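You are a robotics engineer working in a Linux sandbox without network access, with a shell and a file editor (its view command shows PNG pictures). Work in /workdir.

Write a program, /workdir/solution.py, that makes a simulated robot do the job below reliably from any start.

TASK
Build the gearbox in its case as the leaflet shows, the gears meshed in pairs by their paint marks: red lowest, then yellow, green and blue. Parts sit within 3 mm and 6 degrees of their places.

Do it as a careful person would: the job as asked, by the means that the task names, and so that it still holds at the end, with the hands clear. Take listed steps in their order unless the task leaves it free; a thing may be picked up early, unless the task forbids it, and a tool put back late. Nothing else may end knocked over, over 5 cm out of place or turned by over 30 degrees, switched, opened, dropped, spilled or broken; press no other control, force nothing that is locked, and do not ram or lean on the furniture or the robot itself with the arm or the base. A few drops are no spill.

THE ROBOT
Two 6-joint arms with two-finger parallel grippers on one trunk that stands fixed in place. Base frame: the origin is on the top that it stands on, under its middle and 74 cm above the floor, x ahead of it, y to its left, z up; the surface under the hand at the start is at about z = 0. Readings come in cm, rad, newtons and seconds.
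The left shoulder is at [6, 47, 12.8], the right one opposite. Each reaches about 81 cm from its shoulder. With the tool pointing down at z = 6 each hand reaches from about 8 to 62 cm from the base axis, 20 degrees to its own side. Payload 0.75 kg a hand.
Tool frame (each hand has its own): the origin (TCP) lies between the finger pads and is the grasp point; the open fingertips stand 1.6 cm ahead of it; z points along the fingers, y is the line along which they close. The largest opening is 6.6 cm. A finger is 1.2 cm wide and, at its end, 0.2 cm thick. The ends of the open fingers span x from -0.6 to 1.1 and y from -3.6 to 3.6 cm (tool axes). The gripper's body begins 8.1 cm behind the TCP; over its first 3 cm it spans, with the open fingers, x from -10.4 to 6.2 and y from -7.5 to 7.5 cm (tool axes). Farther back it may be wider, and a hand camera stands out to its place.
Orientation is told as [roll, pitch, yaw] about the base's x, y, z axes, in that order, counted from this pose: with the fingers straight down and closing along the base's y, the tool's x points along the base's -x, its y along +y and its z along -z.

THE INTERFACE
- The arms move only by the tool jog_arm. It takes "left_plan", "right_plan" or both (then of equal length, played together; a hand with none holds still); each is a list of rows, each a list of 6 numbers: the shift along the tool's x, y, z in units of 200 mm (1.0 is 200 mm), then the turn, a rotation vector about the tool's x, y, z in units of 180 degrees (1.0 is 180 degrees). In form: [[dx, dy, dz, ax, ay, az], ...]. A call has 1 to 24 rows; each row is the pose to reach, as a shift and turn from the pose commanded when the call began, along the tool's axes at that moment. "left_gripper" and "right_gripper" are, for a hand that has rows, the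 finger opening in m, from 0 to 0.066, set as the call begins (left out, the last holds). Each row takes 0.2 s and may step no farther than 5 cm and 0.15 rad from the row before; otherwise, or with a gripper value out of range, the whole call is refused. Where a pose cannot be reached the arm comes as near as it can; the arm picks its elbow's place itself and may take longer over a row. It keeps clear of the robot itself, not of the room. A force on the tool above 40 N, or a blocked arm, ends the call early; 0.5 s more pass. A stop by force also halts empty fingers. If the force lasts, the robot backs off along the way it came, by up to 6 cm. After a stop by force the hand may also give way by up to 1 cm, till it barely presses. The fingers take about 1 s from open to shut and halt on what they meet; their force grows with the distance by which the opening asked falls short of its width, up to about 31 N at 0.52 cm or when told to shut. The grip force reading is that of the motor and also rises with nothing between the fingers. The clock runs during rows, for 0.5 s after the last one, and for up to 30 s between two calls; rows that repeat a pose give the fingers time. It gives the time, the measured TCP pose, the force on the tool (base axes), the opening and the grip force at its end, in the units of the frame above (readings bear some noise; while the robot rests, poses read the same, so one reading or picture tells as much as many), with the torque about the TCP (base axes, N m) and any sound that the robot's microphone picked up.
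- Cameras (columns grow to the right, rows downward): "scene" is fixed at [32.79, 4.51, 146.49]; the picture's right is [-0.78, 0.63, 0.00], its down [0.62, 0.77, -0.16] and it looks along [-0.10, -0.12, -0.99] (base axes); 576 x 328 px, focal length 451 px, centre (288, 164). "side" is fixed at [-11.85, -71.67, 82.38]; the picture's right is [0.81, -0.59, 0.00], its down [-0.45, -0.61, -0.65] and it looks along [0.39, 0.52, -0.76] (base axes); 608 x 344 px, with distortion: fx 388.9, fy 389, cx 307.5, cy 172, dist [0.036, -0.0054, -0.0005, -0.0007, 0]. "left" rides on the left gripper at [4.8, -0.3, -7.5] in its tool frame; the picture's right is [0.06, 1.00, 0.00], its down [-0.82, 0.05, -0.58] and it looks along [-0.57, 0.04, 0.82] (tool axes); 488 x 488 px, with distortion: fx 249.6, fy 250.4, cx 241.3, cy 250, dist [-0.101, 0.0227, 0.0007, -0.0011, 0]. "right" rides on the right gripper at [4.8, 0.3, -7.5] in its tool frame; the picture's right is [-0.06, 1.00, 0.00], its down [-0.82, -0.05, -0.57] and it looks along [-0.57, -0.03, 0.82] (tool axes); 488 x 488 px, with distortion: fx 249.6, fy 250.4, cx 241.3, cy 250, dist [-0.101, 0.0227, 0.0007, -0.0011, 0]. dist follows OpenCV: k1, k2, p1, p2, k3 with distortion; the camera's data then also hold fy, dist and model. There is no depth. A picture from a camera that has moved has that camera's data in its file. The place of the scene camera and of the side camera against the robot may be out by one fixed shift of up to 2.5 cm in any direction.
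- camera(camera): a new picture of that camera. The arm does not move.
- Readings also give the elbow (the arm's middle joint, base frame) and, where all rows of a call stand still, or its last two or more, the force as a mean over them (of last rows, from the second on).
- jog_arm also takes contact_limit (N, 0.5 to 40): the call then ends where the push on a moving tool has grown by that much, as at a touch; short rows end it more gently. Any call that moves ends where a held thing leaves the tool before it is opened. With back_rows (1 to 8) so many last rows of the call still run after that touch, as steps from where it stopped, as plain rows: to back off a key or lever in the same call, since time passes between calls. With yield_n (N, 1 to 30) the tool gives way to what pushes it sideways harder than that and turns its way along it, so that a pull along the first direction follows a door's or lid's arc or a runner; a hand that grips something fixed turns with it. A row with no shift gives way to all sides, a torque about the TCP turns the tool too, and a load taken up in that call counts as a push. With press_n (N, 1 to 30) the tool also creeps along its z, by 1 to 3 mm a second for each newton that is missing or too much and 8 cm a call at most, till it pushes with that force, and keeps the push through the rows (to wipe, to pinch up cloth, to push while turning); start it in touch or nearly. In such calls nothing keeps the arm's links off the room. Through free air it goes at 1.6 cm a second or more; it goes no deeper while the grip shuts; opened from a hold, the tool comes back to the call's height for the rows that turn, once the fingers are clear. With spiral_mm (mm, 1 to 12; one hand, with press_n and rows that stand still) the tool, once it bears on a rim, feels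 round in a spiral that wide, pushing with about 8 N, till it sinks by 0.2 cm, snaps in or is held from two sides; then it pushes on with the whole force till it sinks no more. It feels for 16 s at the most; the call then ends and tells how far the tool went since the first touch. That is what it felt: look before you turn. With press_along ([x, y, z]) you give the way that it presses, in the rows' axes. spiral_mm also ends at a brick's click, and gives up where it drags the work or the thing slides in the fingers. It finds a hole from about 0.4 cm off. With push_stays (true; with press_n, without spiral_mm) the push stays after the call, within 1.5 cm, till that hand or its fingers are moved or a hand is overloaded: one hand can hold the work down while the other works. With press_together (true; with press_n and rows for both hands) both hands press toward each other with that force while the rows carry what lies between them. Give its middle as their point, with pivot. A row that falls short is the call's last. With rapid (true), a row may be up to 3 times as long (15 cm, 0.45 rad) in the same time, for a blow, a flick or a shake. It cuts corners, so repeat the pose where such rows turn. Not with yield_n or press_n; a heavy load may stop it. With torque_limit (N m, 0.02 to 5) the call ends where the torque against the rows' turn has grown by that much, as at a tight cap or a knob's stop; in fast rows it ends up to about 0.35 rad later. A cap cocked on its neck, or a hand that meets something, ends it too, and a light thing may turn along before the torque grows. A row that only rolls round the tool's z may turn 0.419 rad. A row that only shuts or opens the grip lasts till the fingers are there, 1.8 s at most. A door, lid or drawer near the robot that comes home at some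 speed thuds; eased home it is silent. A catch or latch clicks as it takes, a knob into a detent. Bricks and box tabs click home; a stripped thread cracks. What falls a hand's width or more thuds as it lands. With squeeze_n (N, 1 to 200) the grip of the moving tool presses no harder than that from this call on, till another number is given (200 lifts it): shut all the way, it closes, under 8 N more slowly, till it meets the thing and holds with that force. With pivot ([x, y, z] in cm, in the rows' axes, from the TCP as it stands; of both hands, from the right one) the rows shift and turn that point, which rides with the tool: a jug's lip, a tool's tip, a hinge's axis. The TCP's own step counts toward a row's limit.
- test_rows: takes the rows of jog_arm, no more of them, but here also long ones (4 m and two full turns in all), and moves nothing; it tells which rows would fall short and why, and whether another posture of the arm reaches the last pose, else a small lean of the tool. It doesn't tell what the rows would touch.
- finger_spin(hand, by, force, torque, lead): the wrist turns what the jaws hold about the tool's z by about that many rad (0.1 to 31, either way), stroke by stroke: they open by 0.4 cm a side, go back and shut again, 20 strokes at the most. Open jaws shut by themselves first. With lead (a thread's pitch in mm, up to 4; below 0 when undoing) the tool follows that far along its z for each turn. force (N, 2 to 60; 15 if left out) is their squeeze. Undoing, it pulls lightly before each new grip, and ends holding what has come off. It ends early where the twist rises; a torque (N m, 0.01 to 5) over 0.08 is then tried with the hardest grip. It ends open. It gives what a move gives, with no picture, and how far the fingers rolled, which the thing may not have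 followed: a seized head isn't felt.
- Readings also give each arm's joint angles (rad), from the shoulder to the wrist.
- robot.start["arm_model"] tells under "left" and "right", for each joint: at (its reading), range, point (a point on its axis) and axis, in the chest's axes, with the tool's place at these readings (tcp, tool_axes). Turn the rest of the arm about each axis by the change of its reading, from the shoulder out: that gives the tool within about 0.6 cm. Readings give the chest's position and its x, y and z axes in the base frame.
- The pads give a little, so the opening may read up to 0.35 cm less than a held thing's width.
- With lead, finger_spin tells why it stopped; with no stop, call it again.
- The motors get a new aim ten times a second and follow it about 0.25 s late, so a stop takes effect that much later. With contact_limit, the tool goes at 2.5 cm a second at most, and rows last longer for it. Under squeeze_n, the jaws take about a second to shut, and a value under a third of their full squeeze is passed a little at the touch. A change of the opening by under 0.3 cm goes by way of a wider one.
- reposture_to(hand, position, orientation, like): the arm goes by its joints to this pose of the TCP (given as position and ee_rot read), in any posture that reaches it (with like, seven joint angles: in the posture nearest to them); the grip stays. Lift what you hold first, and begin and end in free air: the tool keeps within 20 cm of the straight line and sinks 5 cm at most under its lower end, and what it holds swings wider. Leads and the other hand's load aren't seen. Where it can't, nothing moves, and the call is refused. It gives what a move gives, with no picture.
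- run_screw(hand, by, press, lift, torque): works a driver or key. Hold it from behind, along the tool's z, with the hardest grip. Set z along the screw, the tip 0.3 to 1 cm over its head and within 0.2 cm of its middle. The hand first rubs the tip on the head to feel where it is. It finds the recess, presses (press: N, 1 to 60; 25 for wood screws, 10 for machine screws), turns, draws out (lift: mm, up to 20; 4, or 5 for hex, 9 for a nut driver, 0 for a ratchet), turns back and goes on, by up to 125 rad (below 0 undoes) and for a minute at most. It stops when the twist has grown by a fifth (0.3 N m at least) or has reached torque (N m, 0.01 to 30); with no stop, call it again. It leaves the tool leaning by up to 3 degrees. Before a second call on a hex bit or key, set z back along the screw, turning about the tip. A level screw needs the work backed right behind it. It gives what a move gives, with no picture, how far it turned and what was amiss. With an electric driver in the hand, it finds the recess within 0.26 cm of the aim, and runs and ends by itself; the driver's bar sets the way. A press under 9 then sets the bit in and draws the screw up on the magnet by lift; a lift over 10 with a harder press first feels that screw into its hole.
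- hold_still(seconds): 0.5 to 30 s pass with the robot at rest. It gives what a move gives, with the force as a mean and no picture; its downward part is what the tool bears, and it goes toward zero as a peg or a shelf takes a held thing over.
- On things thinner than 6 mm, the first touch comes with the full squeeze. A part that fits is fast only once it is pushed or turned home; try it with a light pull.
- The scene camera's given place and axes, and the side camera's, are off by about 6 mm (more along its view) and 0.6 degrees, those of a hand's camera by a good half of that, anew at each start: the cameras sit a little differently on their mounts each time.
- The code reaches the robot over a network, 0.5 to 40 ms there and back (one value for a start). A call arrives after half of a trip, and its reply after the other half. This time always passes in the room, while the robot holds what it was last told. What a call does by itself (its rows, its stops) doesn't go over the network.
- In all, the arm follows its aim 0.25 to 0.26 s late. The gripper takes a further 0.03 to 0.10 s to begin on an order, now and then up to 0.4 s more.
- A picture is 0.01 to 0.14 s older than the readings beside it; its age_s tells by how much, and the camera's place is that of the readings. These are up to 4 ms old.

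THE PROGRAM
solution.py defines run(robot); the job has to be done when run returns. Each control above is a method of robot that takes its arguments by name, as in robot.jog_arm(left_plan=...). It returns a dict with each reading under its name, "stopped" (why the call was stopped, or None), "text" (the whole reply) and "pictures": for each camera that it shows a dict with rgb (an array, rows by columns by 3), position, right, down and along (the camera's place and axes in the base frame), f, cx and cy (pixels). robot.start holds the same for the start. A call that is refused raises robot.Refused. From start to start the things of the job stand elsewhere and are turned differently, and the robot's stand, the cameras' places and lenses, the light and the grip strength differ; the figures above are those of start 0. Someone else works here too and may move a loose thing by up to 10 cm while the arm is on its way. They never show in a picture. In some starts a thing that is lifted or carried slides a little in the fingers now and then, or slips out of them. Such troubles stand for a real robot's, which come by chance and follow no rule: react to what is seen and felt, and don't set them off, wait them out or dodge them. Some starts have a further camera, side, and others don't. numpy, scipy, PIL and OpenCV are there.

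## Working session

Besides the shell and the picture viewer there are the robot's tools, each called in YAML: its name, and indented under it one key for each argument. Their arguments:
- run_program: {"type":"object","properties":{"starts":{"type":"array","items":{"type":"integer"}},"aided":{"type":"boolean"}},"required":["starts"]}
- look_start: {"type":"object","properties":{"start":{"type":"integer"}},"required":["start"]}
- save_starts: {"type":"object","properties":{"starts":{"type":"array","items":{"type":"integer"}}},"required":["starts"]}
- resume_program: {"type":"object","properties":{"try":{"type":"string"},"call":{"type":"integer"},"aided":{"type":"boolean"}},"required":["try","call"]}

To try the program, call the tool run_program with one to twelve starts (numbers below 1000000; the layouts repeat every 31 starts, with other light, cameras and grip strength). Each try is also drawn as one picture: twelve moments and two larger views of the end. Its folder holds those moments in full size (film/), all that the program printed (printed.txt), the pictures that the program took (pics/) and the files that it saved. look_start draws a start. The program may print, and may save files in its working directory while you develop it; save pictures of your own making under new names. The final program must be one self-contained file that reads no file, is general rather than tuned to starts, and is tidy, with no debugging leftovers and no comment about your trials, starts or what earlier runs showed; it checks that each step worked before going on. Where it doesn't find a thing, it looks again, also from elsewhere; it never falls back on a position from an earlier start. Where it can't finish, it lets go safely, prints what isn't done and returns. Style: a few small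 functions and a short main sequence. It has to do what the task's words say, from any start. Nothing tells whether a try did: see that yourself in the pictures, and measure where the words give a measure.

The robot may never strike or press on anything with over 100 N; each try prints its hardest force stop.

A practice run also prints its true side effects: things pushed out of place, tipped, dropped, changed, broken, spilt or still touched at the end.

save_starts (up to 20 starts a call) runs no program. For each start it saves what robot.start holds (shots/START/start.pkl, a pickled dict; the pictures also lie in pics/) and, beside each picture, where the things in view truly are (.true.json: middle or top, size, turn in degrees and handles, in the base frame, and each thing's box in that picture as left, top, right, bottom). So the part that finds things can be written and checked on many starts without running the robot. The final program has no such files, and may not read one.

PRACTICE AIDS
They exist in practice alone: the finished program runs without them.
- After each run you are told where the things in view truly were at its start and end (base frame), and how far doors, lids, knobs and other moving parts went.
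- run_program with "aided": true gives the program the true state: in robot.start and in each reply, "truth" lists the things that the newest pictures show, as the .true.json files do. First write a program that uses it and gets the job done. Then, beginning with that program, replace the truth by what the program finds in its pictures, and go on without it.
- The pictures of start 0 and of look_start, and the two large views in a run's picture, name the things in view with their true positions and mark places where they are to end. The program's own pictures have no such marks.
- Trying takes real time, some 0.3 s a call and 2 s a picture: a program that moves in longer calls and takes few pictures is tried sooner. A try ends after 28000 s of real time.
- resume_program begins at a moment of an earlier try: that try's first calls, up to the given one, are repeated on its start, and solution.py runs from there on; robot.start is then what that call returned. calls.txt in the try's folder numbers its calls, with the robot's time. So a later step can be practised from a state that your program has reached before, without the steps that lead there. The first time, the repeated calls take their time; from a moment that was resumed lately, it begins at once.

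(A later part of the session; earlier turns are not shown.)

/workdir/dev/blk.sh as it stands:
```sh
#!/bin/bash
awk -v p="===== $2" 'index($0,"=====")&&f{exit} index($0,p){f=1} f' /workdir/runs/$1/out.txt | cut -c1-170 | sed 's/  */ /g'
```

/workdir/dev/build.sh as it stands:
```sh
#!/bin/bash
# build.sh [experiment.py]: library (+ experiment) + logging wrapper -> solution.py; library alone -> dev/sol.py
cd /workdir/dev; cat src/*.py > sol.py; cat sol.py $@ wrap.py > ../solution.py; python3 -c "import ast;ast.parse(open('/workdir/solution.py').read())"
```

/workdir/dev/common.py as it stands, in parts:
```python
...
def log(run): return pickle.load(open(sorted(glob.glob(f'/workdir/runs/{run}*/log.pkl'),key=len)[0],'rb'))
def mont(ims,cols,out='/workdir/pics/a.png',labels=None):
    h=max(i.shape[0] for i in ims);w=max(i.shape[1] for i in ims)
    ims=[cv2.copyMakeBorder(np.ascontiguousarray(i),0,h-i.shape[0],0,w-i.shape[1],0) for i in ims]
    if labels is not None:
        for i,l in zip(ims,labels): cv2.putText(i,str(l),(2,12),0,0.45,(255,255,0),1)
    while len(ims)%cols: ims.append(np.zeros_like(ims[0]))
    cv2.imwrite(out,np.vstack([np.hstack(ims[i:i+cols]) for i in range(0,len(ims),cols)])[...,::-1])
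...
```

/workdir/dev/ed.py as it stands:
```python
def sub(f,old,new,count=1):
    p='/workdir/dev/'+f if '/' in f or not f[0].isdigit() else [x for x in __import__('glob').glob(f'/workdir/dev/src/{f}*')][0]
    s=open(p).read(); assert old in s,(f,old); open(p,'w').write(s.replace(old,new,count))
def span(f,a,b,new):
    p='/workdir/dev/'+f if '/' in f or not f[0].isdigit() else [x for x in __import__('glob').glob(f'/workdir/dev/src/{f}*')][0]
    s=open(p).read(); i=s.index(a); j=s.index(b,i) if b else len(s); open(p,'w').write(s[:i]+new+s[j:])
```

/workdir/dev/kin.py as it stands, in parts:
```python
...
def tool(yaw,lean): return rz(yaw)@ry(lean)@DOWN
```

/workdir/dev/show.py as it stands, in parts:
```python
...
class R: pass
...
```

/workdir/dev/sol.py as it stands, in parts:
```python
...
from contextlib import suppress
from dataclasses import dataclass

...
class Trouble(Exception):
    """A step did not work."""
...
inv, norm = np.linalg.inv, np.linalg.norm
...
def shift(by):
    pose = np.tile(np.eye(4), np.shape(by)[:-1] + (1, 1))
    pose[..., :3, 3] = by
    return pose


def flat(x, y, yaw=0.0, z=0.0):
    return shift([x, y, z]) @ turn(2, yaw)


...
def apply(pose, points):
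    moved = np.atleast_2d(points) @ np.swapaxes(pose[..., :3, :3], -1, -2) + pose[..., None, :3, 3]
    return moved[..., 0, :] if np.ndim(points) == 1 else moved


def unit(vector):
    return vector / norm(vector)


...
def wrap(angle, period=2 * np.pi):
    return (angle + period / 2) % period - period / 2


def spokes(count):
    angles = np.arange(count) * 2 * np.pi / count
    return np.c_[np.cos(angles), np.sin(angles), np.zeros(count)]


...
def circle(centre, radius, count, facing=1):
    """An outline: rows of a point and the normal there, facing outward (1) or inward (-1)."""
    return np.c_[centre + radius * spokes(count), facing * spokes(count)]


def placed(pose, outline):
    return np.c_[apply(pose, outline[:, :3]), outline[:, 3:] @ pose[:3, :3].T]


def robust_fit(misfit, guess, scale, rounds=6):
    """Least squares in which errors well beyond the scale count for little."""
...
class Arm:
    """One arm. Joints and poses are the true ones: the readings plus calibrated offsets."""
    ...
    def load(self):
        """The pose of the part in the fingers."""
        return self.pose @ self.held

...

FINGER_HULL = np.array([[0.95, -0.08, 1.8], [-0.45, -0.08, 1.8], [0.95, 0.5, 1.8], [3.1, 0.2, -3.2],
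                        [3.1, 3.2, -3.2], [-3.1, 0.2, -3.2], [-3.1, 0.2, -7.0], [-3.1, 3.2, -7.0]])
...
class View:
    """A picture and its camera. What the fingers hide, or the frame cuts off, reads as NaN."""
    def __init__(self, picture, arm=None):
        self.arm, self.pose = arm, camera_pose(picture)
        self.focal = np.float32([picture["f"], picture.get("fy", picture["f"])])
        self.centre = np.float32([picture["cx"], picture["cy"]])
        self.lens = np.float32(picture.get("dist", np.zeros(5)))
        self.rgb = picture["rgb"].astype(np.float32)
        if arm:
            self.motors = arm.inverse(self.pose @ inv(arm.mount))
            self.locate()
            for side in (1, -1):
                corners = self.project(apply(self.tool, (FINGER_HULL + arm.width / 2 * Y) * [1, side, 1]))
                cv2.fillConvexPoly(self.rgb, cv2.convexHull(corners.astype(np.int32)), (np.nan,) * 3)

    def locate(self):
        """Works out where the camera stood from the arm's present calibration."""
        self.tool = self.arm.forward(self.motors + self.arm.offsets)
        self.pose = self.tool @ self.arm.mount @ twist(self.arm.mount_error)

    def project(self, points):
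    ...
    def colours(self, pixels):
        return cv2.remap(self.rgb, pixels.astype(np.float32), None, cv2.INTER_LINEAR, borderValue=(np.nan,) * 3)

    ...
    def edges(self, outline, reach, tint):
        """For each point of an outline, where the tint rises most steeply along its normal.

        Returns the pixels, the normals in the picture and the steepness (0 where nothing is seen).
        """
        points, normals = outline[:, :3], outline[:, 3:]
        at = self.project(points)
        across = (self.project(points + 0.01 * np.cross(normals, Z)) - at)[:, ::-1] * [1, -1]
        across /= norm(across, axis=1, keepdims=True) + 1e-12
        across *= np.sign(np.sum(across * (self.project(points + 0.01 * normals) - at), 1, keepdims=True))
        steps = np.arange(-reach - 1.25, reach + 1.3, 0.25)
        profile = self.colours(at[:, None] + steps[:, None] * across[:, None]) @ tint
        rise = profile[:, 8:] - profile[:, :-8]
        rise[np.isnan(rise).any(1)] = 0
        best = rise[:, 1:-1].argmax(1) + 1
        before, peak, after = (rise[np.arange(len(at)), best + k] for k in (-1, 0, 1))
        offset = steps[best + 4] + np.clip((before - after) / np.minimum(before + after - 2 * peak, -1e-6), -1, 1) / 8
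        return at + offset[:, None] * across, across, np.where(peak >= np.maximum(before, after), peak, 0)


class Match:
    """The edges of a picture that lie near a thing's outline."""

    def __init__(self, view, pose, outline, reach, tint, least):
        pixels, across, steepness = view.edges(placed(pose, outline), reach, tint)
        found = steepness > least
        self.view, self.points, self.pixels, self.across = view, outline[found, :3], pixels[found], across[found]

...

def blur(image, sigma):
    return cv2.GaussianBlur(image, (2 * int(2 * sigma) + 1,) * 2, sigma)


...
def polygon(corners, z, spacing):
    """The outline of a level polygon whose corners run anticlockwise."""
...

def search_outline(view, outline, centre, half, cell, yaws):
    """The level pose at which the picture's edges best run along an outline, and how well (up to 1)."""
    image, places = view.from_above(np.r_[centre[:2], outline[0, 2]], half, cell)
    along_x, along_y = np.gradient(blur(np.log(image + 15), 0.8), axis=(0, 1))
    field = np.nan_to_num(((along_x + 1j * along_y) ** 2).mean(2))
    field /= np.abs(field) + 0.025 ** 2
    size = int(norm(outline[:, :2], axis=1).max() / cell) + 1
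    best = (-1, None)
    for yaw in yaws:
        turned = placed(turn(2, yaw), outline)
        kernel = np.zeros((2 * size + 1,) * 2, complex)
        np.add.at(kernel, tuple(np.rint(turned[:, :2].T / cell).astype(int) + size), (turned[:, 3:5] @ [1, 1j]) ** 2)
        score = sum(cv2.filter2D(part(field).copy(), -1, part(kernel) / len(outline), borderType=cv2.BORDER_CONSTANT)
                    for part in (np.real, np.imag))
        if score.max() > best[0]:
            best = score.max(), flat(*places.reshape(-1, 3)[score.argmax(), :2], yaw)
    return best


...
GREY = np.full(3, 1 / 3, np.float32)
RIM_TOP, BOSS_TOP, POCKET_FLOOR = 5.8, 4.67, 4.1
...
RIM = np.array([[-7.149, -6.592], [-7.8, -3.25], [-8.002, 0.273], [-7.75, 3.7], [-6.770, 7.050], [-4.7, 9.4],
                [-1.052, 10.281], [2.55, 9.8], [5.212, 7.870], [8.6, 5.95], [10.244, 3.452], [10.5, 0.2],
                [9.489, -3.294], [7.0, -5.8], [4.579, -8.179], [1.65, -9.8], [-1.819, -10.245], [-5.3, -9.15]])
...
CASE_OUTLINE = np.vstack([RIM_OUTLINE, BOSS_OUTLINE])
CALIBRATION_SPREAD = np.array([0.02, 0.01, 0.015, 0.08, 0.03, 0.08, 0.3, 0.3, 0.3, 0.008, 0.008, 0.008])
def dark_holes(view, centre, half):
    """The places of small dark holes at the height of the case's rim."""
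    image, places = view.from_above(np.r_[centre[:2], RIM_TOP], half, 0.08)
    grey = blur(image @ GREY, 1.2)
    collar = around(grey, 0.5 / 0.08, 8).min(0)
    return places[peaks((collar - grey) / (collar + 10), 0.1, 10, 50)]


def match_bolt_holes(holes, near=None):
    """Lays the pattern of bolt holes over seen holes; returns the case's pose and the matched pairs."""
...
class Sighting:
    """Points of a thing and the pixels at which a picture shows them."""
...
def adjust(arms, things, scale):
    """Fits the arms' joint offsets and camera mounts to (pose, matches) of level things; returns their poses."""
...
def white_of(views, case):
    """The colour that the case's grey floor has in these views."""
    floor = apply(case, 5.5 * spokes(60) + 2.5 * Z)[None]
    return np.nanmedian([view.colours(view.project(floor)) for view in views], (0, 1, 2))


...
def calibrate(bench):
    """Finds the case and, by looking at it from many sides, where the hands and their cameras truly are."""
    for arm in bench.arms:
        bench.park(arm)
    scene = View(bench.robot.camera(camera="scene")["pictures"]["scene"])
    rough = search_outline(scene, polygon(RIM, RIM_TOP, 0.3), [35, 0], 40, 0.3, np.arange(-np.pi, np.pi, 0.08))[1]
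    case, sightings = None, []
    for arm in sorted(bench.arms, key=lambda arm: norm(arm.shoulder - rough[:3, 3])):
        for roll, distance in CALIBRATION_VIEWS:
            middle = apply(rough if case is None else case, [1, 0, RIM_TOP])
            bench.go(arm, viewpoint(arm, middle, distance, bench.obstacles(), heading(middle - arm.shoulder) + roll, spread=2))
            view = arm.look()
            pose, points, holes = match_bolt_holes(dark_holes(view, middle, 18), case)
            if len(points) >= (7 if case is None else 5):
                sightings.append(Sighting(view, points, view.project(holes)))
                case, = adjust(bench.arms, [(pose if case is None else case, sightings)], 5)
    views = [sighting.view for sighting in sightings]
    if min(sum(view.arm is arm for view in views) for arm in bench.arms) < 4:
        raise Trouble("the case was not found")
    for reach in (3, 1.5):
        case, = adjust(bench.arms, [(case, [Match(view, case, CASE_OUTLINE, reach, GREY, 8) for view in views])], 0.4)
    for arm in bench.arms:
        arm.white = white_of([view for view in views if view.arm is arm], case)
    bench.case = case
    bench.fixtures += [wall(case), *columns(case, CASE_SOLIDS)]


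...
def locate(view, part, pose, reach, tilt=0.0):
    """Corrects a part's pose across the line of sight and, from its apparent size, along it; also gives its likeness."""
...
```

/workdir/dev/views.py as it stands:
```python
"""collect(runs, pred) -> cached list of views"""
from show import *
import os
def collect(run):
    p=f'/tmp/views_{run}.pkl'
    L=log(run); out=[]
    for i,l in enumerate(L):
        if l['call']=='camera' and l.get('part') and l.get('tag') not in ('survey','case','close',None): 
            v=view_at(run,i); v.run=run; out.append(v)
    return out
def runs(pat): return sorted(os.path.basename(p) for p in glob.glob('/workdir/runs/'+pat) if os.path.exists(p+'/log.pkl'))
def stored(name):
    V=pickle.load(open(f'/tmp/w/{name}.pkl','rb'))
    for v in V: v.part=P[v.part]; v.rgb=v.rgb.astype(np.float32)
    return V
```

```bash
cd /workdir/dev; ./blk.sh 036_start203 "small ball bearing" | cut -c1-200 | head -80
```

```text
[98 130s] ===== small ball bearing T[18.6, 54.9, 0.6] tilt 0 z[0.0, 1.1]
[98 130s] plan left lean 0.4 roll 0.4 cost 1.9 home
 see hover 0.97 [0.42 0.2 0.3 ] 
[104 170s] settle 1 [0.14 0.05 0.04] T[18.6, 54.9, 0.6] tilt 0 z[0.0, 1.1]
 see hover 0.97 [-0.02 0.01 0.03] 
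[107 173s] settle 1 [-0.01 0.04 0.04] T[18.6, 54.9, 0.6] tilt 0 z[0.0, 1.1]
 see hover 0.97 [-0.01 -0. 0.02] 
[109 175s] closed 0.0 T[18.6, 54.9, 0.6] tilt 0 z[0.0, 1.1]
The small ball bearing: the fingers did not close on its middle.
[133 206s] find sbb at [18.73 55.36 0. ] 7 0.70 [18.48 55.07 1.19] [-0.09 -0.12 0.99] T[18.6, 54.9, 0.6] tilt 0 z[0.0, 1.1]
[133 206s] plan left lean 0.4 roll 0.4 cost 2.6 home
 see hover 0.97 [-0.11 0.11 -0.8 ] 
[139 222s] settle 1 [-0. -0.01 0.02] T[18.6, 54.9, 0.6] tilt 0 z[0.0, 1.1]
 see hover 0.97 [-0.02 0.01 -0.09] 
[142 225s] settle 1 [-0.01 -0.01 0.03] T[18.6, 54.9, 0.6] tilt 0 z[0.0, 1.1]
 see hover 0.96 [-0.01 0.02 -0. ] 
[144 226s] closed 0.0 T[17.4, 55.5, 0.6] tilt 0 z[0.0, 1.1]
The small ball bearing: the fingers did not close on its middle.
[168 258s] find sbb at [18.64 55.35 0. ] 7 0.71 [16.81 55.97 0.53] [0. 0. 1.] T[17.0, 55.9, 0.6] tilt 0 z[0.0, 1.1]
[168 258s] plan left lean 0.4 roll 0.5 cost 2.6 home
 see hover 0.95 [-0.02 0.14 -0.17] 
[174 273s] settle 1 [-0.03 -0.05 -0.05] T[17.0, 55.9, 0.6] tilt 0 z[0.0, 1.1]
 see hover 0.96 [-0.02 -0. -0.03] 
[177 276s] settle 1 [ 0.06 0.06 -0.03] T[17.0, 55.9, 0.6] tilt 0 z[0.0, 1.1]
 see hover 0.96 [-0.04 0.01 -0. ] 
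[179 277s] closed 3.36 T[17.0, 56.0, 0.6] tilt 0 z[0.0, 1.1]
 see hover 0.96 [ 0.01 0.06 -0.05] 
 see hover 0.96 [ 0.01 0.06 -0.04] [-0.01 0. -0. ]
 see hover 0.96 [ 0.01 0.06 -0.04] [-0. -0.02 0. ]
The small ball bearing: the left arm was stopped (stopped in row 1 (left hand): the held thing left the tool; the commanded pose is now the measured one).
[206 310s] find sbb at [40.21 34.11 0. ] 7 0.84 [38.63 27.42 0.13] [0. 0. 1.] T[38.7, 27.5, 0.6] tilt 0 z[0.0, 1.1]
[206 310s] plan left lean 0.3 roll -2.5 cost 2.9 home
 see hover 0.95 [0.3 0.11 0.05] 
[212 331s] settle 2 [0.05 0.01 0.26] T[38.7, 27.5, 0.6] tilt 0 z[0.0, 1.1]
 see hover 0.96 [0.05 0.01 0.02] 
[215 334s] settle 1 [ 0.1 -0.05 0.01] T[38.7, 27.5, 0.6] tilt 0 z[0.0, 1.1]
 see hover 0.95 [-0. -0.01 -0.02] 
[217 335s] closed 3.36 T[38.7, 27.6, 0.6] tilt 0 z[0.0, 1.1]
 see hover 0.94 [ 0.06 0.05 -0.04] 
 see hover 0.94 [ 0.06 0.05 -0.04] [-0. -0.02 -0. ]
 see hover 0.94 [ 0.06 0.05 -0.04] [-0.01 -0.01 -0. ]
The small ball bearing: the left arm was stopped (stopped in row 21 (left hand): the held thing left the tool; the commanded pose is now the measured one).
```

```bash
cd /workdir/dev; cat src/40_case.py; python3 - <<'E'
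from views import *
for run in runs('036_*'):
    L=log(run); s=[l for l in L if 'begin' in l][0]['state']
    print(run[9:],*[np.round(np.r_[a['mount_error'][:3],a['mount_error'][3:]*57],2) for a in s['arms']], np.round(s['arms'][0]['offsets']*57,1))
E
python3 show.py 036_start203:108,143,178,181 036_start197:104,107
```

```text
# ---------------------------------------------------------------- the case, and calibration on it

GREY = np.full(3, 1 / 3, np.float32)
RIM_TOP, BOSS_TOP, POCKET_FLOOR = 5.8, 4.67, 4.1
INPUT_AXIS, OUTPUT_AXIS, DRUM_AXIS = (0.0, 2.2), (0.0, -2.2), (5.6, 0.8)
RIM = np.array([[-7.149, -6.592], [-7.8, -3.25], [-8.002, 0.273], [-7.75, 3.7], [-6.770, 7.050], [-4.7, 9.4],
                [-1.052, 10.281], [2.55, 9.8], [5.212, 7.870], [8.6, 5.95], [10.244, 3.452], [10.5, 0.2],
                [9.489, -3.294], [7.0, -5.8], [4.579, -8.179], [1.65, -9.8], [-1.819, -10.245], [-5.3, -9.15]])
BOLT_HOLES = RIM[::2]
CLAMPS = list(itertools.product((-4.5, 4.5), (-11.3, -9.8, 9.8, 11.3), [1.6], [1.3]))
CASE_SOLIDS = [(0.8, 0, 2.5, 9), (*INPUT_AXIS, 4.3, 2.5), (*OUTPUT_AXIS, 4.3, 2.7), (*DRUM_AXIS, 4.3, 1.6), *CLAMPS]
RIM_OUTLINE = np.vstack([circle([x, y, RIM_TOP], radius, 16, facing) for x, y in BOLT_HOLES
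                         for radius, facing in ((0.297, 1), (0.728, -1))])
BOSS_OUTLINE = np.vstack([circle([*axis, BOSS_TOP], radius, 32, facing) for axis, radii in (
    (INPUT_AXIS, (1.776, 2.464)), (OUTPUT_AXIS, (2.024, 2.712)), (DRUM_AXIS, (0.602, 1.602)))
    for radius, facing in zip(radii, (1, -1))])
CASE_OUTLINE = np.vstack([RIM_OUTLINE, BOSS_OUTLINE])
CALIBRATION_SPREAD = np.array([0.02, 0.01, 0.015, 0.08, 0.03, 0.08, 0.3, 0.3, 0.3, 0.008, 0.008, 0.008])


def dark_holes(view, centre, half):
    """The places of small dark holes at the height of the case's rim."""
    image, places = view.from_above(np.r_[centre[:2], RIM_TOP], half, 0.08)
    grey = blur(image @ GREY, 1.2)
    collar = around(grey, 0.5 / 0.08, 8).min(0)
    return places[peaks((collar - grey) / (collar + 10), 0.1, 10, 50)]


def match_bolt_holes(holes, near=None):
    """Lays the pattern of bolt holes over seen holes; returns the case's pose and the matched pairs."""
    seen, model = holes[:, 0] + 1j * holes[:, 1], BOLT_HOLES @ [1, 1j]
    a, b, i, j = np.ix_(*map(range, (len(seen), len(seen), 9, 9)))
    spin = (seen[a] - seen[b]) / (model[i] - model[j] + 1e-9)
    origin = seen[a] - spin * model[i]
    likely = (np.abs(np.abs(spin) - 1) < 0.09) & (i < j)
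    if near is not None:
        likely &= (np.abs(origin - near[:2, 3] @ [1, 1j]) < 5) & (np.abs(spin - near[:2, 0] @ [1, 1j]) < 0.35)
    if not likely.any():
        return None, [], []
    spin, origin = spin[likely], origin[likely]
    gaps = np.abs((origin[:, None] + spin[:, None] * model)[..., None] - seen)
    best = np.clip(1 - gaps.min(2) ** 2 / 0.5, 0, 1).sum(1).argmax()
    pairs = np.flatnonzero(gaps[best].min(1) < 0.7)
    pose = flat(origin[best].real, origin[best].imag, np.angle(spin[best]))
    return pose, np.c_[BOLT_HOLES[pairs], np.full(len(pairs), RIM_TOP)], holes[gaps[best].argmin(1)[pairs]]


@dataclass
class Sighting:
    """Points of a thing and the pixels at which a picture shows them."""
    view: View
    points: np.ndarray
    pixels: np.ndarray

    def misfit(self, pose):
        return (self.view.project(apply(pose, self.points)) - self.pixels).ravel()


def adjust(arms, things, scale):
    """Fits the arms' joint offsets and camera mounts to (pose, matches) of level things; returns their poses."""
    views = {match.view for _, matches in things for match in matches}
    count = 12 * len(arms)

    def adopt(values):
        for arm, own in zip(arms, values[:count].reshape(-1, 2, 6)):
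            arm.offsets, arm.mount_error = own
        for view in views:
            view.locate()
        return [pose @ flat(*move) for (pose, _), move in zip(things, values[count:].reshape(-1, 3))]

    def misfit(values):
        errors = [match.misfit(pose) for pose, (_, matches) in zip(adopt(values), things) for match in matches]
        return np.concatenate(errors + [0.4 * values[:count] / np.tile(CALIBRATION_SPREAD, len(arms)), 0.01 * values[count:]])

    guess = np.concatenate([np.r_[arm.offsets, arm.mount_error] for arm in arms] + [np.zeros(3 * len(things))])
    return adopt(robust_fit(misfit, guess, scale))


def white_of(views, case):
    """The colour that the case's grey floor has in these views."""
    floor = apply(case, 5.5 * spokes(60) + 2.5 * Z)[None]
    return np.nanmedian([view.colours(view.project(floor)) for view in views], (0, 1, 2))

190 [ 0.03  0.17  0.11 -0.26 -0.15 -0.12] [-0.22 -0.25 -0.93 -0.5   0.1   0.03] [ 0.7  0.   0.3 -0.3  1.   0.3]
197 [0.11 0.13 0.63 0.01 0.06 0.01] [ 0.38  0.07  0.05  0.04 -0.01 -0.05] [-1.4  0.3 -0.6  3.4 -0.7 -0.5]
201 [-0.28 -0.1  -0.09  0.03 -0.24 -0.11] [-0.22 -0.1   0.09 -0.02 -0.21 -0.09] [-1.4  0.2  0.2  4.5 -0.5 -2.1]
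202 [-0.22  0.24  0.64 -0.17 -0.08 -0.05] [-0.08 -0.34  0.18 -0.08 -0.    0.01] [-0.3  0.3 -0.4 -0.5 -1.  -0.5]
203 [-0.21  0.15 -0.21  0.13  0.01  0.04] [-0.08  0.09  0.18 -0.44  0.03  0.03] [ 1.3  0.5  0.  -2.3  1.  -0.6]
204 [ 0.21 -0.14 -0.71 -0.22  0.08 -0.  ] [-0.16  0.28 -0.19 -0.2   0.2   0.11] [ 0.3 -0.  -0.3 -2.5 -1.6 -1.3]
205 [ 0.2  -0.3  -0.33 -0.02  0.11  0.01] [-0.   -0.15  0.72 -0.31 -0.03 -0.03] [ 0.7  0.1 -0.   0.7  0.5 -0.2]
207 [-0.16 -0.03 -0.43  0.    0.14  0.15] [-0.23  0.26 -0.25 -0.02  0.06  0.06] [-1.2  0.5 -0.3  3.7  0.1  0.6]
208 [-0.14  0.28 -0.9   0.09  0.05  0.07] [ 0.09  0.52  0.38 -0.11  0.07  0.01] [-0.4  0.4 -0.6 -1.3 -3.5  1.3]
210 [-0.07  0.03 -0.14  0.28  0.06  0.05] [-0.2   0.16 -0.01  0.06 -0.01  0.04] [ 1.6 -0.4  0.6 -2.5 -0.5 -0.3]
212 [-0.06 -0.11 -0.38 -0.34 -0.05 -0.01] [ 0.06 -0.49  0.35 -0.1  -0.01 -0.03] [-0.6  0.4 -0.3  0.2 -2.6  1.7]
215 [ 0.04 -0.1  -0.15  0.16 -0.06 -0.06] [-0.04 -0.19 -0.89 -0.39 -0.29 -0.17] [ 1.1 -0.1  0.3  0.1  1.6  0.1]
```

View /workdir/pics/a.png

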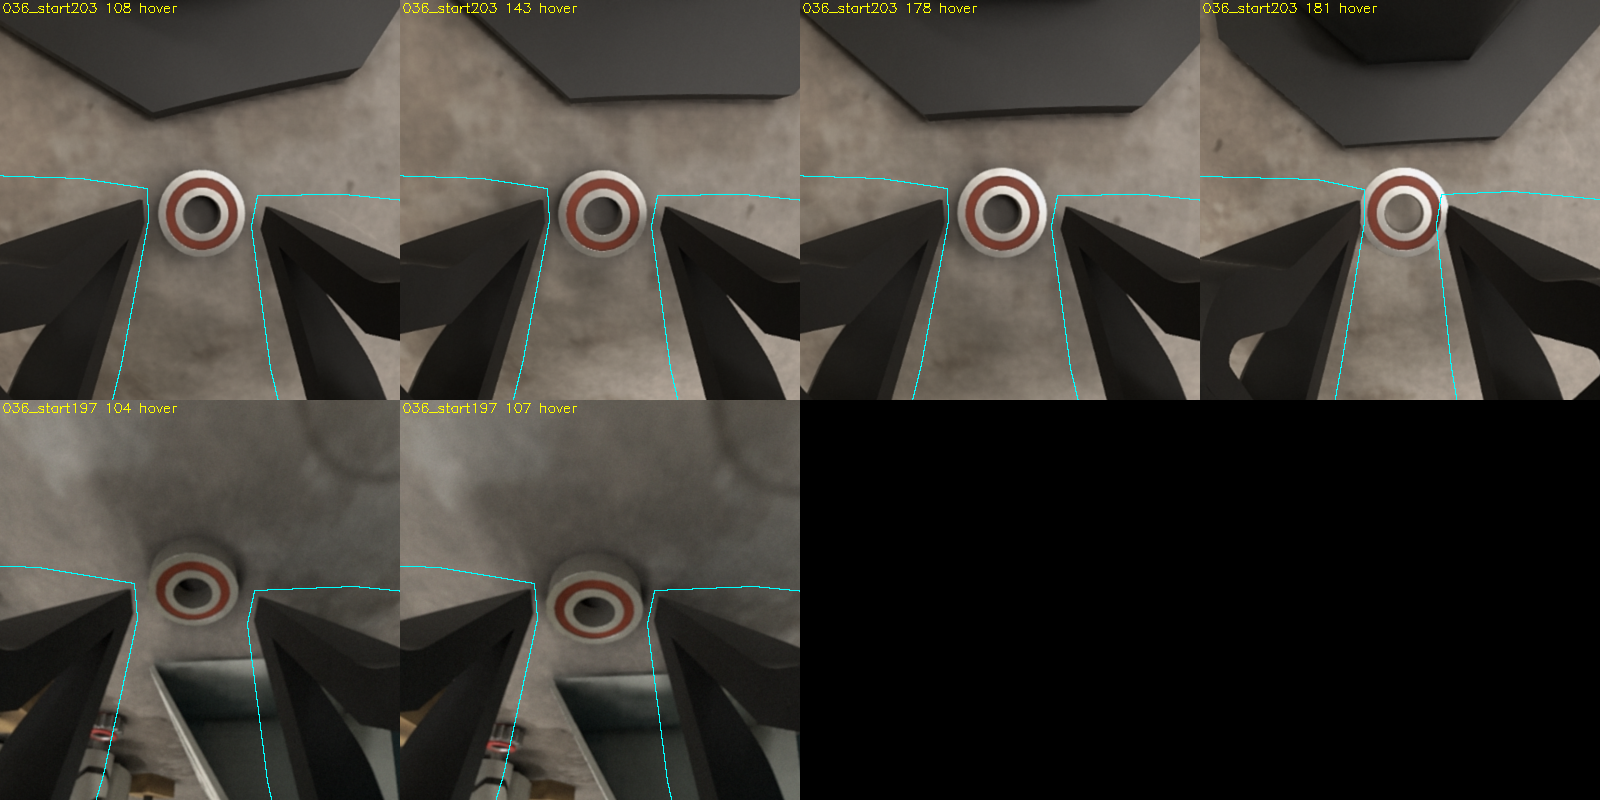

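```bash
cd /workdir/dev; cat > x43.py <<'E'
"""store calibration views of many runs"""
from views import *
D={}
for run in runs('03[3456]_*'):
    L=log(run); n=[i for i,l in enumerate(L) if 'begin' in l][0]
    s0=dict(L[0]['r']); s0['pictures']={k:{a:b for a,b in v.items() if a!='rgb'} for k,v in s0['pictures'].items()}
    pics=[]
    for i,l in enumerate(L[:n]):
        if l['call']=='jog_arm': last=l['r']
        if l['call']=='camera' and l['kw']['camera']!='scene' and l['tag']=='case':
            s=l['kw']['camera']; pics.append((s,l['r']['pictures'][s],last[s+'_width']))
    D[run]=dict(start=s0,state=L[n]['state'],pics=pics)
pickle.dump(D,open('/tmp/w/calviews.pkl','wb'))
ims=[]
for run in list(D)[::6]:
    a=np.percentile([p['rgb'] for s,p,w in D[run]['pics'] if s=='left'],80,axis=0).astype(np.uint8)
    ims.append(a[150:400,44:444])
mont(ims,4)
E
python3 x43.py
```

```text
(no output)
```

View /workdir/pics/a.png

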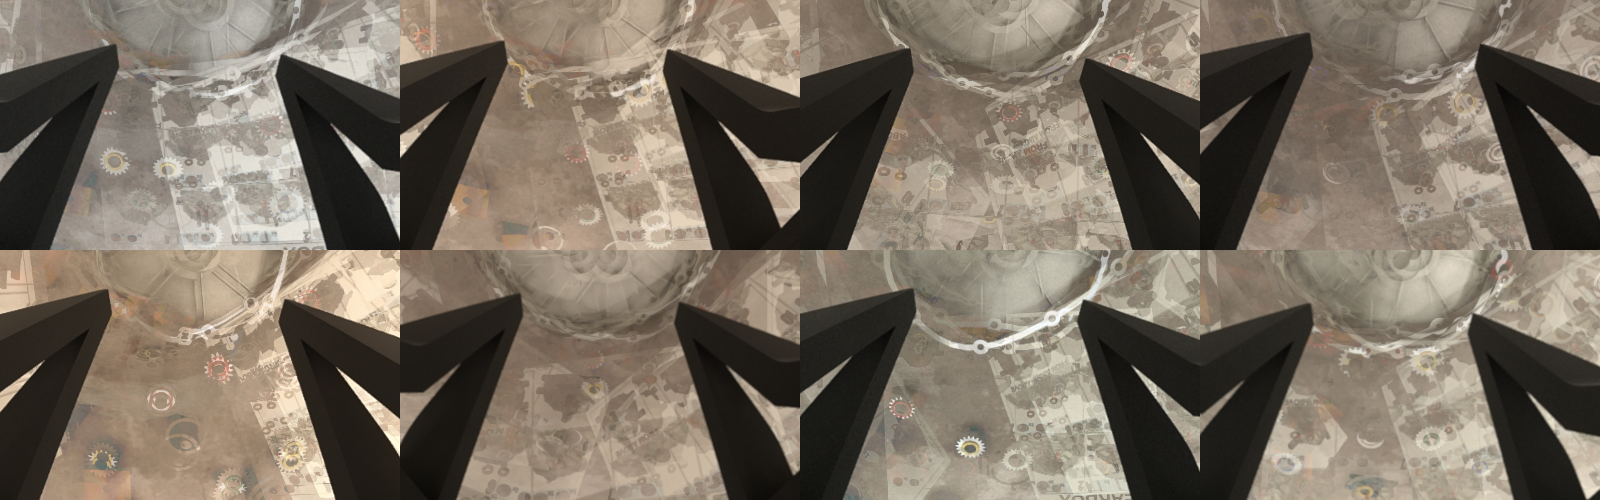

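```bash
cd /workdir/dev; cat > x44.py <<'E'
"""finger silhouettes against the calibrated mounts"""
from show import *
from sol import *
from scipy.optimize import least_squares
np.set_printoptions(precision=2,suppress=True,linewidth=200)
D=pickle.load(open('/tmp/w/calviews.pkl','rb'))
def model(p,w):
    ax,bx,y0,sb,fx,fy,t=p
    A,B=np.array([ax,y0,1.6]),np.array([bx,y0,1.6]); segs=[(A+[2*fx,t+2*fy,-2],A+[0,t,0]),(A,B),(B,B+[-3*sb,0,-3])]
    pts=[];tan=[]
    for side in (1,-1):
        for a,b in segs:
            for s in np.linspace(.2,.8,8): pts.append((a+(b-a)*s+w/2*Y)*[1,side,1]); tan.append((b-a)*[1,side,1]*side)
    return np.array(pts),np.array(tan)
def edges(v,pts,tan,reach):
    at=v.project(apply(v.tool,pts)); ac=(v.project(apply(v.tool,pts+0.01*tan))-at)[:,::-1]*[-1,1]; ac/=norm(ac,axis=1,keepdims=True)
    st=np.arange(-reach-1.25,reach+1.3,.25); pr=np.log(v.colours(at[:,None]+st[:,None]*ac[:,None])@GREY+60); r=pr[:,8:]-pr[:,:-8]; b=r.argmax(1)
    return at+st[b+4][:,None]*ac,ac,r.max(1)
p=np.array([.85,-.35,0,.5,.45,.56,.2]); V=[]
for run,d in D.items():
    for k,s in enumerate(('left','right')):
        r=R(); r.start=d['start']; a=Arm(r,s); st=d['state']['arms'][k]; a.offsets,a.mount_error=st['offsets'],st['mount_error']
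        ps=[x for x in d['pics'] if x[0]==s]; a.width=np.mean([x[2] for x in ps]); v=View(ps[0][1],a); v.rgb=np.percentile([x[1]['rgb'] for x in ps],80,axis=0).astype(np.float32); v.name=run[:3]+'/'+run[9:]+s[0]; v.w=a.width
        v.e=edges(v,*model(p,v.w),10); V.append(v)
def mis(v,p,d=np.zeros(3)): return np.sum((v.project(apply(v.tool,model(p,v.w)[0]+d))-v.e[0])*v.e[1],1)
for reach in (10,10):
    p=robust_fit(lambda p:np.r_[np.concatenate([mis(v,p) for v in V]),30*(p[4]-.45),100*(p[6]-.2),1000*p[2]],p,2); print(p)
    for v in V: v.e=edges(v,*model(p,v.w),reach)
out=[]
for v in V:
    d=robust_fit(lambda d:mis(v,p,d),np.zeros(3),.5); out.append(d)
    if norm(d)>0.25 or '203' in v.name: print(v.name,'%.2f'%v.w,d,'rms %.2f'%np.sqrt(np.mean(mis(v,p,d)**2)),v.arm.mount_error[:3])
print(np.mean(out,0),np.std(out,0))
v=V[0]; im=cv2.resize(v.rgb.astype(np.uint8)[150:400,44:444],None,fx=3,fy=3)
for u in v.e[0]: cv2.circle(im,tuple(np.round((u-[44,150]+.5)*3-.5).astype(int).tolist()),2,(0,255,0),-1)
mont([im],1)
E
python3 x44.py
```

```text
[0.75 0.13 0.01 0.23 0.26 0.55 0.2 ]
[ 0.83 -0.16  0.    0.16  0.12  0.79  0.2 ]
033/60r 6.61 [-0.    0.08 -0.41] rms 0.36 [-0.11  0.07  0.29]
033/76r 6.59 [-0.05  0.02 -0.31] rms 0.41 [ 0.1   0.5  -0.17]
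033/90r 6.59 [-0.07  0.05 -0.28] rms 0.44 [ 0.05 -0.2  -0.59]
034/151r 6.59 [-0.02  0.03  0.27] rms 0.39 [-0.07  0.1  -0.48]
036/203l 6.61 [-0.01  0.05 -0.54] rms 0.41 [-0.21  0.15 -0.21]
036/203r 6.61 [0.   0.1  0.08] rms 0.28 [-0.08  0.09  0.18]
036/215r 6.60 [-0.05  0.09 -0.36] rms 0.56 [-0.04 -0.19 -0.89]
[-0.01  0.01 -0.02] [0.04 0.04 0.11]
```

View /workdir/pics/a.png

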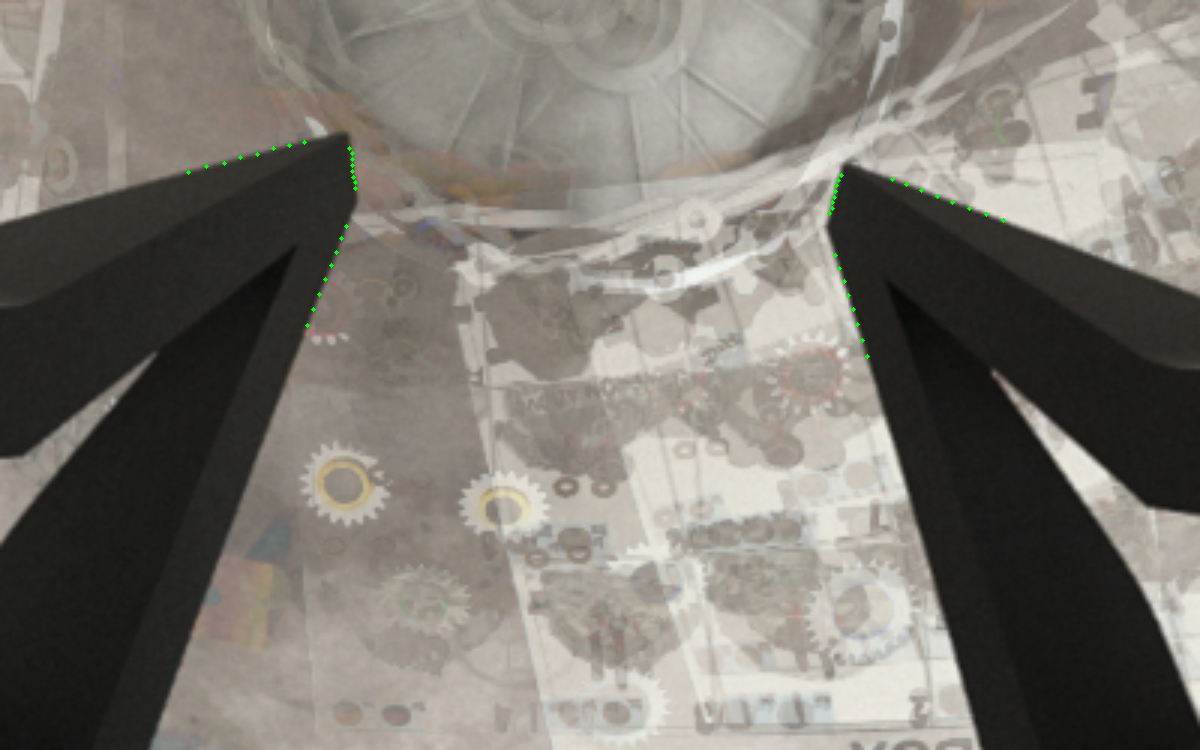

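```bash
cd /workdir/dev; grep -n "placed\|circle(\|polygon(\|\.edges\|Match\|adjust(" src/*.py; cat offcal.py | head -40
```

```text
src/10_geometry.py:89:def circle(centre, radius, count, facing=1):
src/10_geometry.py:94:def placed(pose, outline):
src/30_view.py:75:class Match:
src/30_view.py:79:        pixels, across, steepness = view.edges(placed(pose, outline), reach, tint)
src/30_view.py:104:def polygon(corners, z, spacing):
src/30_view.py:123:        turned = placed(turn(2, yaw), outline)
src/40_case.py:12:RIM_OUTLINE = np.vstack([circle([x, y, RIM_TOP], radius, 16, facing) for x, y in BOLT_HOLES
src/40_case.py:14:BOSS_OUTLINE = np.vstack([circle([*axis, BOSS_TOP], radius, 32, facing) for axis, radii in (
src/40_case.py:59:def adjust(arms, things, scale):
src/70_bench.py:65:    rough = search_outline(scene, polygon(RIM, RIM_TOP, 0.3), [35, 0], 40, 0.3, np.arange(-np.pi, np.pi, 0.08))[1]
src/70_bench.py:75:                case, = adjust(bench.arms, [(pose if case is None else case, sightings)], 5)
src/70_bench.py:80:        case, = adjust(bench.arms, [(case, [Match(view, case, CASE_OUTLINE, reach, GREY, 8) for view in views])], 0.4)
"""Offline recomputation of the calibration from a run's logged case views."""
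from common import *; import sol as S, sys
class R: pass
def load(run):
    L=log(run); r=R(); r.start=L[0]['r']; arms={s:S.Arm(r,s) for s in ('left','right')}; views=[]
    for i,l in enumerate(L):
        if l['call']=='jog_arm':
            for a in arms.values(): a.read(l['r'])
        if l['call']=='camera' and l['kw']['camera'] in arms:
            s=l['kw']['camera']; v=S.View(l['r']['pictures'][s],arms[s]); v.tag=l.get('tag'); v.i=i; v.raw=l['r']['pictures'][s]['rgb']; v.truth=l['r'].get('truth'); v.width=arms[s].width; views.append(v)
    return L,list(arms.values()),views
def cal(run):
    L,arms,views=load(run)
    scene=S.View([l for l in L if l['call']=='camera' and l['kw']['camera']=='scene'][0]['r']['pictures']['scene'])
    rough=S.search_outline(scene,S.polygon(S.RIM,S.RIM_TOP,0.3),[35,0],40,0.3,np.arange(-np.pi,np.pi,0.08))[1]
    case=None; si=[]
    for v in views:
        if v.tag!='case': continue
        v.locate(); m=S.apply(rough if case is None else case,[1,0,S.RIM_TOP])
        pose,pts,holes=S.match_bolt_holes(S.dark_holes(v,m,18),case)
        if len(pts)>=(7 if case is None else 5):
            si.append(S.Sighting(v,pts,v.project(holes))); case,=S.adjust(arms,[(pose if case is None else case,si)],5)
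    for reach in (3,1.5):
        ms=[S.Match(s.view,case,np.vstack([S.RIM_OUTLINE,S.BOSS_OUTLINE]),reach,S.GREY,8) for s in si]
        case,=S.adjust(arms,[(case,ms)],0.4)
    for v in views: v.locate()
    return L,arms,views,case,ms
if __name__=='__main__':
    out={}
    for n in (21,3,24,28):
        L,arms,views,case,ms=cal(f'007_start{n}')
        out[tuple(np.round(L[0]['r']['left_position'],1).tolist())]=dict(case=case.tolist(),arms=[(a.offsets.tolist(),a.mount_error.tolist()) for a in arms])
    open('x_cal.py','w').write('\nCAL = '+repr(out)+'\n')
```

```bash
cd /workdir/dev; python3 - <<'E'
from ed import *
span('10','def circle(','def placed(','''def circle(centre, radius, count, sense=1):
    """An outline: rows of a point and the way it runs there, anticlockwise (1) or clockwise (-1)."""
    return np.c_[centre + radius * spokes(count), sense * np.cross(Z, spokes(count))]


def polyline(corners, spacing):
    """An outline that runs from corner to corner."""
    rows = []
    for a, b in zip(corners, corners[1:]):
        count = int(norm(b - a) / spacing) + 1
        rows += [np.r_[a + (b - a) * (k + 0.5) / count, unit(b - a)] for k in range(count)]
    return np.array(rows)


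''')
span('30','def polygon(','def search_outline(','')
sub('30','(turned[:, 3:5] @ [1, 1j]) ** 2','(turned[:, 3:5] @ [1j, -1]) ** 2')
span('30','    def edges(','        steps = np.arange(-reach','''    def edges(self, outline, reach):
        """For each point of an outline, where the picture brightens most steeply from its left to its right.

        Returns the pixels, the normals in the picture and the steepness (0 where nothing is seen).
        """
        at = self.project(outline[:, :3])
        across = (self.project(outline[:, :3] + 0.01 * outline[:, 3:]) - at)[:, ::-1] * [-1, 1]
        across /= norm(across, axis=1, keepdims=True) + 1e-12
''')
sub('30','across[:, None]) @ tint','across[:, None]) @ GREY')
sub('30','''    def __init__(self, view, pose, outline, reach, tint, least):
        pixels, across, steepness = view.edges(placed(pose, outline), reach, tint)
        found = steepness > least
''','''    def __init__(self, view, pose, outline, reach):
        pixels, across, steepness = view.edges(placed(pose, outline), reach)
        found = steepness > 8
''')
sub('30','''def blur(''','''class FingerMatch(Match):
    """The edges of the open fingers, which alone stay dark when a hand's pictures are blended."""

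    def __init__(self, views, reach):
        view = copy(views[0])
        view.rgb = np.percentile([view.unmasked for view in views], 80, 0).astype(np.float32)
        corners = FINGER_EDGE + view.arm.width / 2 * Y
        super().__init__(view, view.tool, np.vstack([polyline(corners, 0.01), polyline(corners[::-1] * [1, -1, 1], 0.01)]), reach)

    def misfit(self, _):
        return 3 * super().misfit(self.view.tool)


def blur(''')
sub('30','''        self.rgb = picture["rgb"].astype(np.float32)
''','''        self.unmasked, self.rgb = picture["rgb"], picture["rgb"].astype(np.float32)
''')
sub('30','''FINGER_HULL =''','''GREY = np.full(3, 1 / 3, np.float32)
FINGER_EDGE = np.array([[1.07, 1.78, -0.4], [0.88, 0, 1.6], [-0.16, 0, 1.6], [-0.64, 0, -1.4]])
FINGER_HULL =''')
sub('40','GREY = np.full(3, 1 / 3, np.float32)\n','')
sub('10','from dataclasses','from copy import copy\nfrom dataclasses')
span('40','def adjust(','def white_of(','''def adjust(arms, case, matches, scale):
    """Fits the arms' joint offsets, their camera mounts and the case's pose to the matches; returns that pose."""
    def adopt(values):
        for arm, own in zip(arms, values[3:].reshape(-1, 2, 6)):
            arm.offsets, arm.mount_error = own
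        for match in matches:
            match.view.locate()
        return case @ flat(*values[:3])

    def misfit(values):
        pose, spreads = adopt(values), np.r_[40, 40, 40, np.tile(CALIBRATION_SPREAD, len(arms))]
        return np.concatenate([match.misfit(pose) for match in matches] + [0.4 * values / spreads])

    return adopt(robust_fit(misfit, np.concatenate([np.zeros(3)] + [np.r_[arm.offsets, arm.mount_error] for arm in arms]), scale))


''')
sub('70','polygon(RIM, RIM_TOP, 0.3)','polyline(np.insert([*RIM, RIM[0]], 2, RIM_TOP, 1), 0.3)')
span('70','                case, = adjust(bench.arms, [(pose','    bench.case = case','''                case = adjust(bench.arms, pose if case is None else case, sightings, 5)
    views = {arm: [sighting.view for sighting in sightings if sighting.view.arm is arm] for arm in bench.arms}
    if min(map(len, views.values())) < 4:
        raise Trouble("the case was not found")
    for reach in (3, 1.5):
        matches = [Match(sighting.view, case, CASE_OUTLINE, reach) for sighting in sightings]
        case = adjust(bench.arms, case, matches + [FingerMatch(own, 4 * reach) for own in views.values()], 0.4)
    for arm in bench.arms:
        arm.white = white_of(views[arm], case)
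''')
E
./build.sh spy.py; cat > x45.py <<'E'
"""offline calibration with and without the fingers"""
from show import *
import sol
from sol import *
np.set_printoptions(precision=2,suppress=True,linewidth=200)
D=pickle.load(open('/tmp/w/calviews.pkl','rb'))
def cal(d):
    r=R(); r.start=d['start']; arms={s:Arm(r,s) for s in('left','right')}; A=list(arms.values()); case=None; si=[]; rough=d['state']['case']
    for s,p,w in d['pics']:
        arms[s].width=w; v=View(p,arms[s]); m=apply(rough if case is None else case,[1,0,RIM_TOP]); pose,pts,holes=match_bolt_holes(dark_holes(v,m,18),case)
        if len(pts)>=(7 if case is None else 5): si.append(Sighting(v,pts,v.project(holes))); case=adjust(A,pose if case is None else case,si,5)
    views={a:[s.view for s in si if s.view.arm is a] for a in A}; keep=[(a.offsets.copy(),a.mount_error.copy()) for a in A]; c0=case; out=[]
    for use in (0,1):
        case=c0
        for a,k in zip(A,keep): a.offsets,a.mount_error=k
        for s in si: s.view.locate()
        for reach in (3,1.5):
            ms=[Match(s.view,case,CASE_OUTLINE,reach) for s in si]; fs=[FingerMatch(o,4*reach) for o in views.values()]
            case=adjust(A,case,ms+fs*use,0.4)
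        out.append(dict(case=case,rms=[np.mean(np.abs(np.concatenate([m.misfit(case) for m in ms if m.view.arm is a]))) for a in A],f=[np.mean(np.abs(f.misfit(0)))/3 for f in fs],
            d=[robust_fit(lambda d:Match.misfit(f,f.view.tool@shift(d)),np.zeros(3),.5) for f in fs],off=[a.offsets*57 for a in A],me=[a.mount_error*[1,1,1,57,57,57] for a in A],res=[np.interp(np.linspace(0,1,26),np.linspace(0,1,len(f.points)),f.misfit(0)/3) for f in fs]))
    return out
if __name__=='__main__':
    from multiprocessing import Pool
    O=Pool(2).map(cal,D.values()); pickle.dump(O,open('/tmp/w/O.pkl','wb'))
    for run,(a,b) in zip(D,O):
        for k in (0,1):
            if abs(a['d'][k][2])>0.2 or norm(b['d'][k])>0.06: print(run,k,'d',a['d'][k],b['d'][k],'res %.2f %.2f f %.2f'%(a['rms'][k],b['rms'][k],b['f'][k]),'doff',b['off'][k]-a['off'][k],'dme',b['me'][k]-a['me'][k],'case',a['case'][:2,3],b['case'][:2,3])
    for u in (0,1):
        print(np.std([o[u]['d'] for o in O],(0,1)),np.mean([o[u]['d'] for o in O],(0,1)),np.mean([o[u]['rms'] for o in O]),np.mean([o[u]['f'] for o in O]),'case err',np.std([wrap(o[u]['case'][:2,3]-[2,0],5) for o in O],0),np.mean([o[u]['me'] for o in O],(0,1)),np.std([o[u]['me'] for o in O],(0,1)))
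    print(np.mean([o[1]['res'] for o in O],(0,1)))
E
time OMP_NUM_THREADS=1 python3 x45.py
```

```text
033_start60 1 d [ 0.    0.08 -0.39] [-0.  0. -0.] res 0.29 0.31 f 0.28 doff [ 0.15 -0.6   0.26 -0.14  0.37  0.27] dme [-0.1  -0.23  0.32 -0.02  0.12  0.22] case [37.37 -9.46] [37.15 -9.64]
033_start76 1 d [-0.05  0.02 -0.3 ] [-0. -0. -0.] res 0.27 0.28 f 0.25 doff [ 0.1  -0.52  0.31 -0.12  0.18  0.55] dme [-0.09 -0.25  0.2  -0.2   0.32 -0.21] case [37.58 -9.8 ] [37.43 -9.95]
033_start90 1 d [-0.04  0.06 -0.3 ] [-0.01  0.   -0.02] res 0.27 0.27 f 0.44 doff [ 0.05 -0.41  0.05 -0.01  0.27 -0.04] dme [-0.05 -0.21  0.21 -0.14  0.    0.28] case [ 32.24 -14.79] [ 32.13 -14.88]
034_start131 1 d [-0.02  0.08  0.2 ] [ 0. -0.  0.] res 0.29 0.31 f 0.26 doff [ 0.05  0.15 -0.07  0.    0.27  0.27] dme [-0.1   0.09 -0.18 -0.07  0.12  0.19] case [36.88  4.88] [36.72  4.73]
034_start151 1 d [-0.01  0.04  0.24] [-0.   -0.    0.01] res 0.23 0.24 f 0.27 doff [-0.    0.38 -0.06 -0.03 -0.21 -0.15] dme [-0.04  0.14 -0.21 -0.    0.05  0.16] case [ 32.16 -15.12] [ 32.25 -15.04]
036_start203 0 d [ 0.    0.04 -0.5 ] [-0.  0. -0.] res 0.25 0.26 f 0.35 doff [-0.44 -0.62 -0.03  0.08  0.52  0.43] dme [-0.05 -0.33  0.43 -0.07  0.02  0.12] case [27.03  4.68] [26.64  4.75]
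036_start215 1 d [-0.02  0.08 -0.4 ] [-0.01  0.   -0.01] res 0.26 0.28 f 0.53 doff [ 0.18 -0.6   0.27 -0.18  0.29  0.45] dme [-0.12 -0.23  0.31 -0.03  0.21  0.16] case [37.4  -9.38] [37.2  -9.53]
[0.04 0.04 0.11] [-0.    0.01 -0.02] 0.26027679983484725 1.1276773995528522 case err [0.35 0.32] [-0.04  0.04 -0.09 -0.11  0.06  0.03] [0.18 0.23 0.46 0.23 0.16 0.1 ]
[0.   0.   0.01] [-0.  0. -0.] 0.2690234777984931 0.3072365375108152 case err [0.36 0.33] [-0.05  0.03 -0.08 -0.12  0.09  0.05] [0.17 0.23 0.44 0.24 0.23 0.24]
[ 0.76  0.43  0.22 -0.05 -0.34 -0.32 -0.15  0.14  0.05  0.01  0.   -0.04 -0.09 -0.02  0.03  0.03  0.05  0.07  0.04 -0.22 -0.25 -0.45 -0.03  0.27  0.57  0.91]
real	2m49.165s
user	5m23.071s
sys	0m3.160s
```

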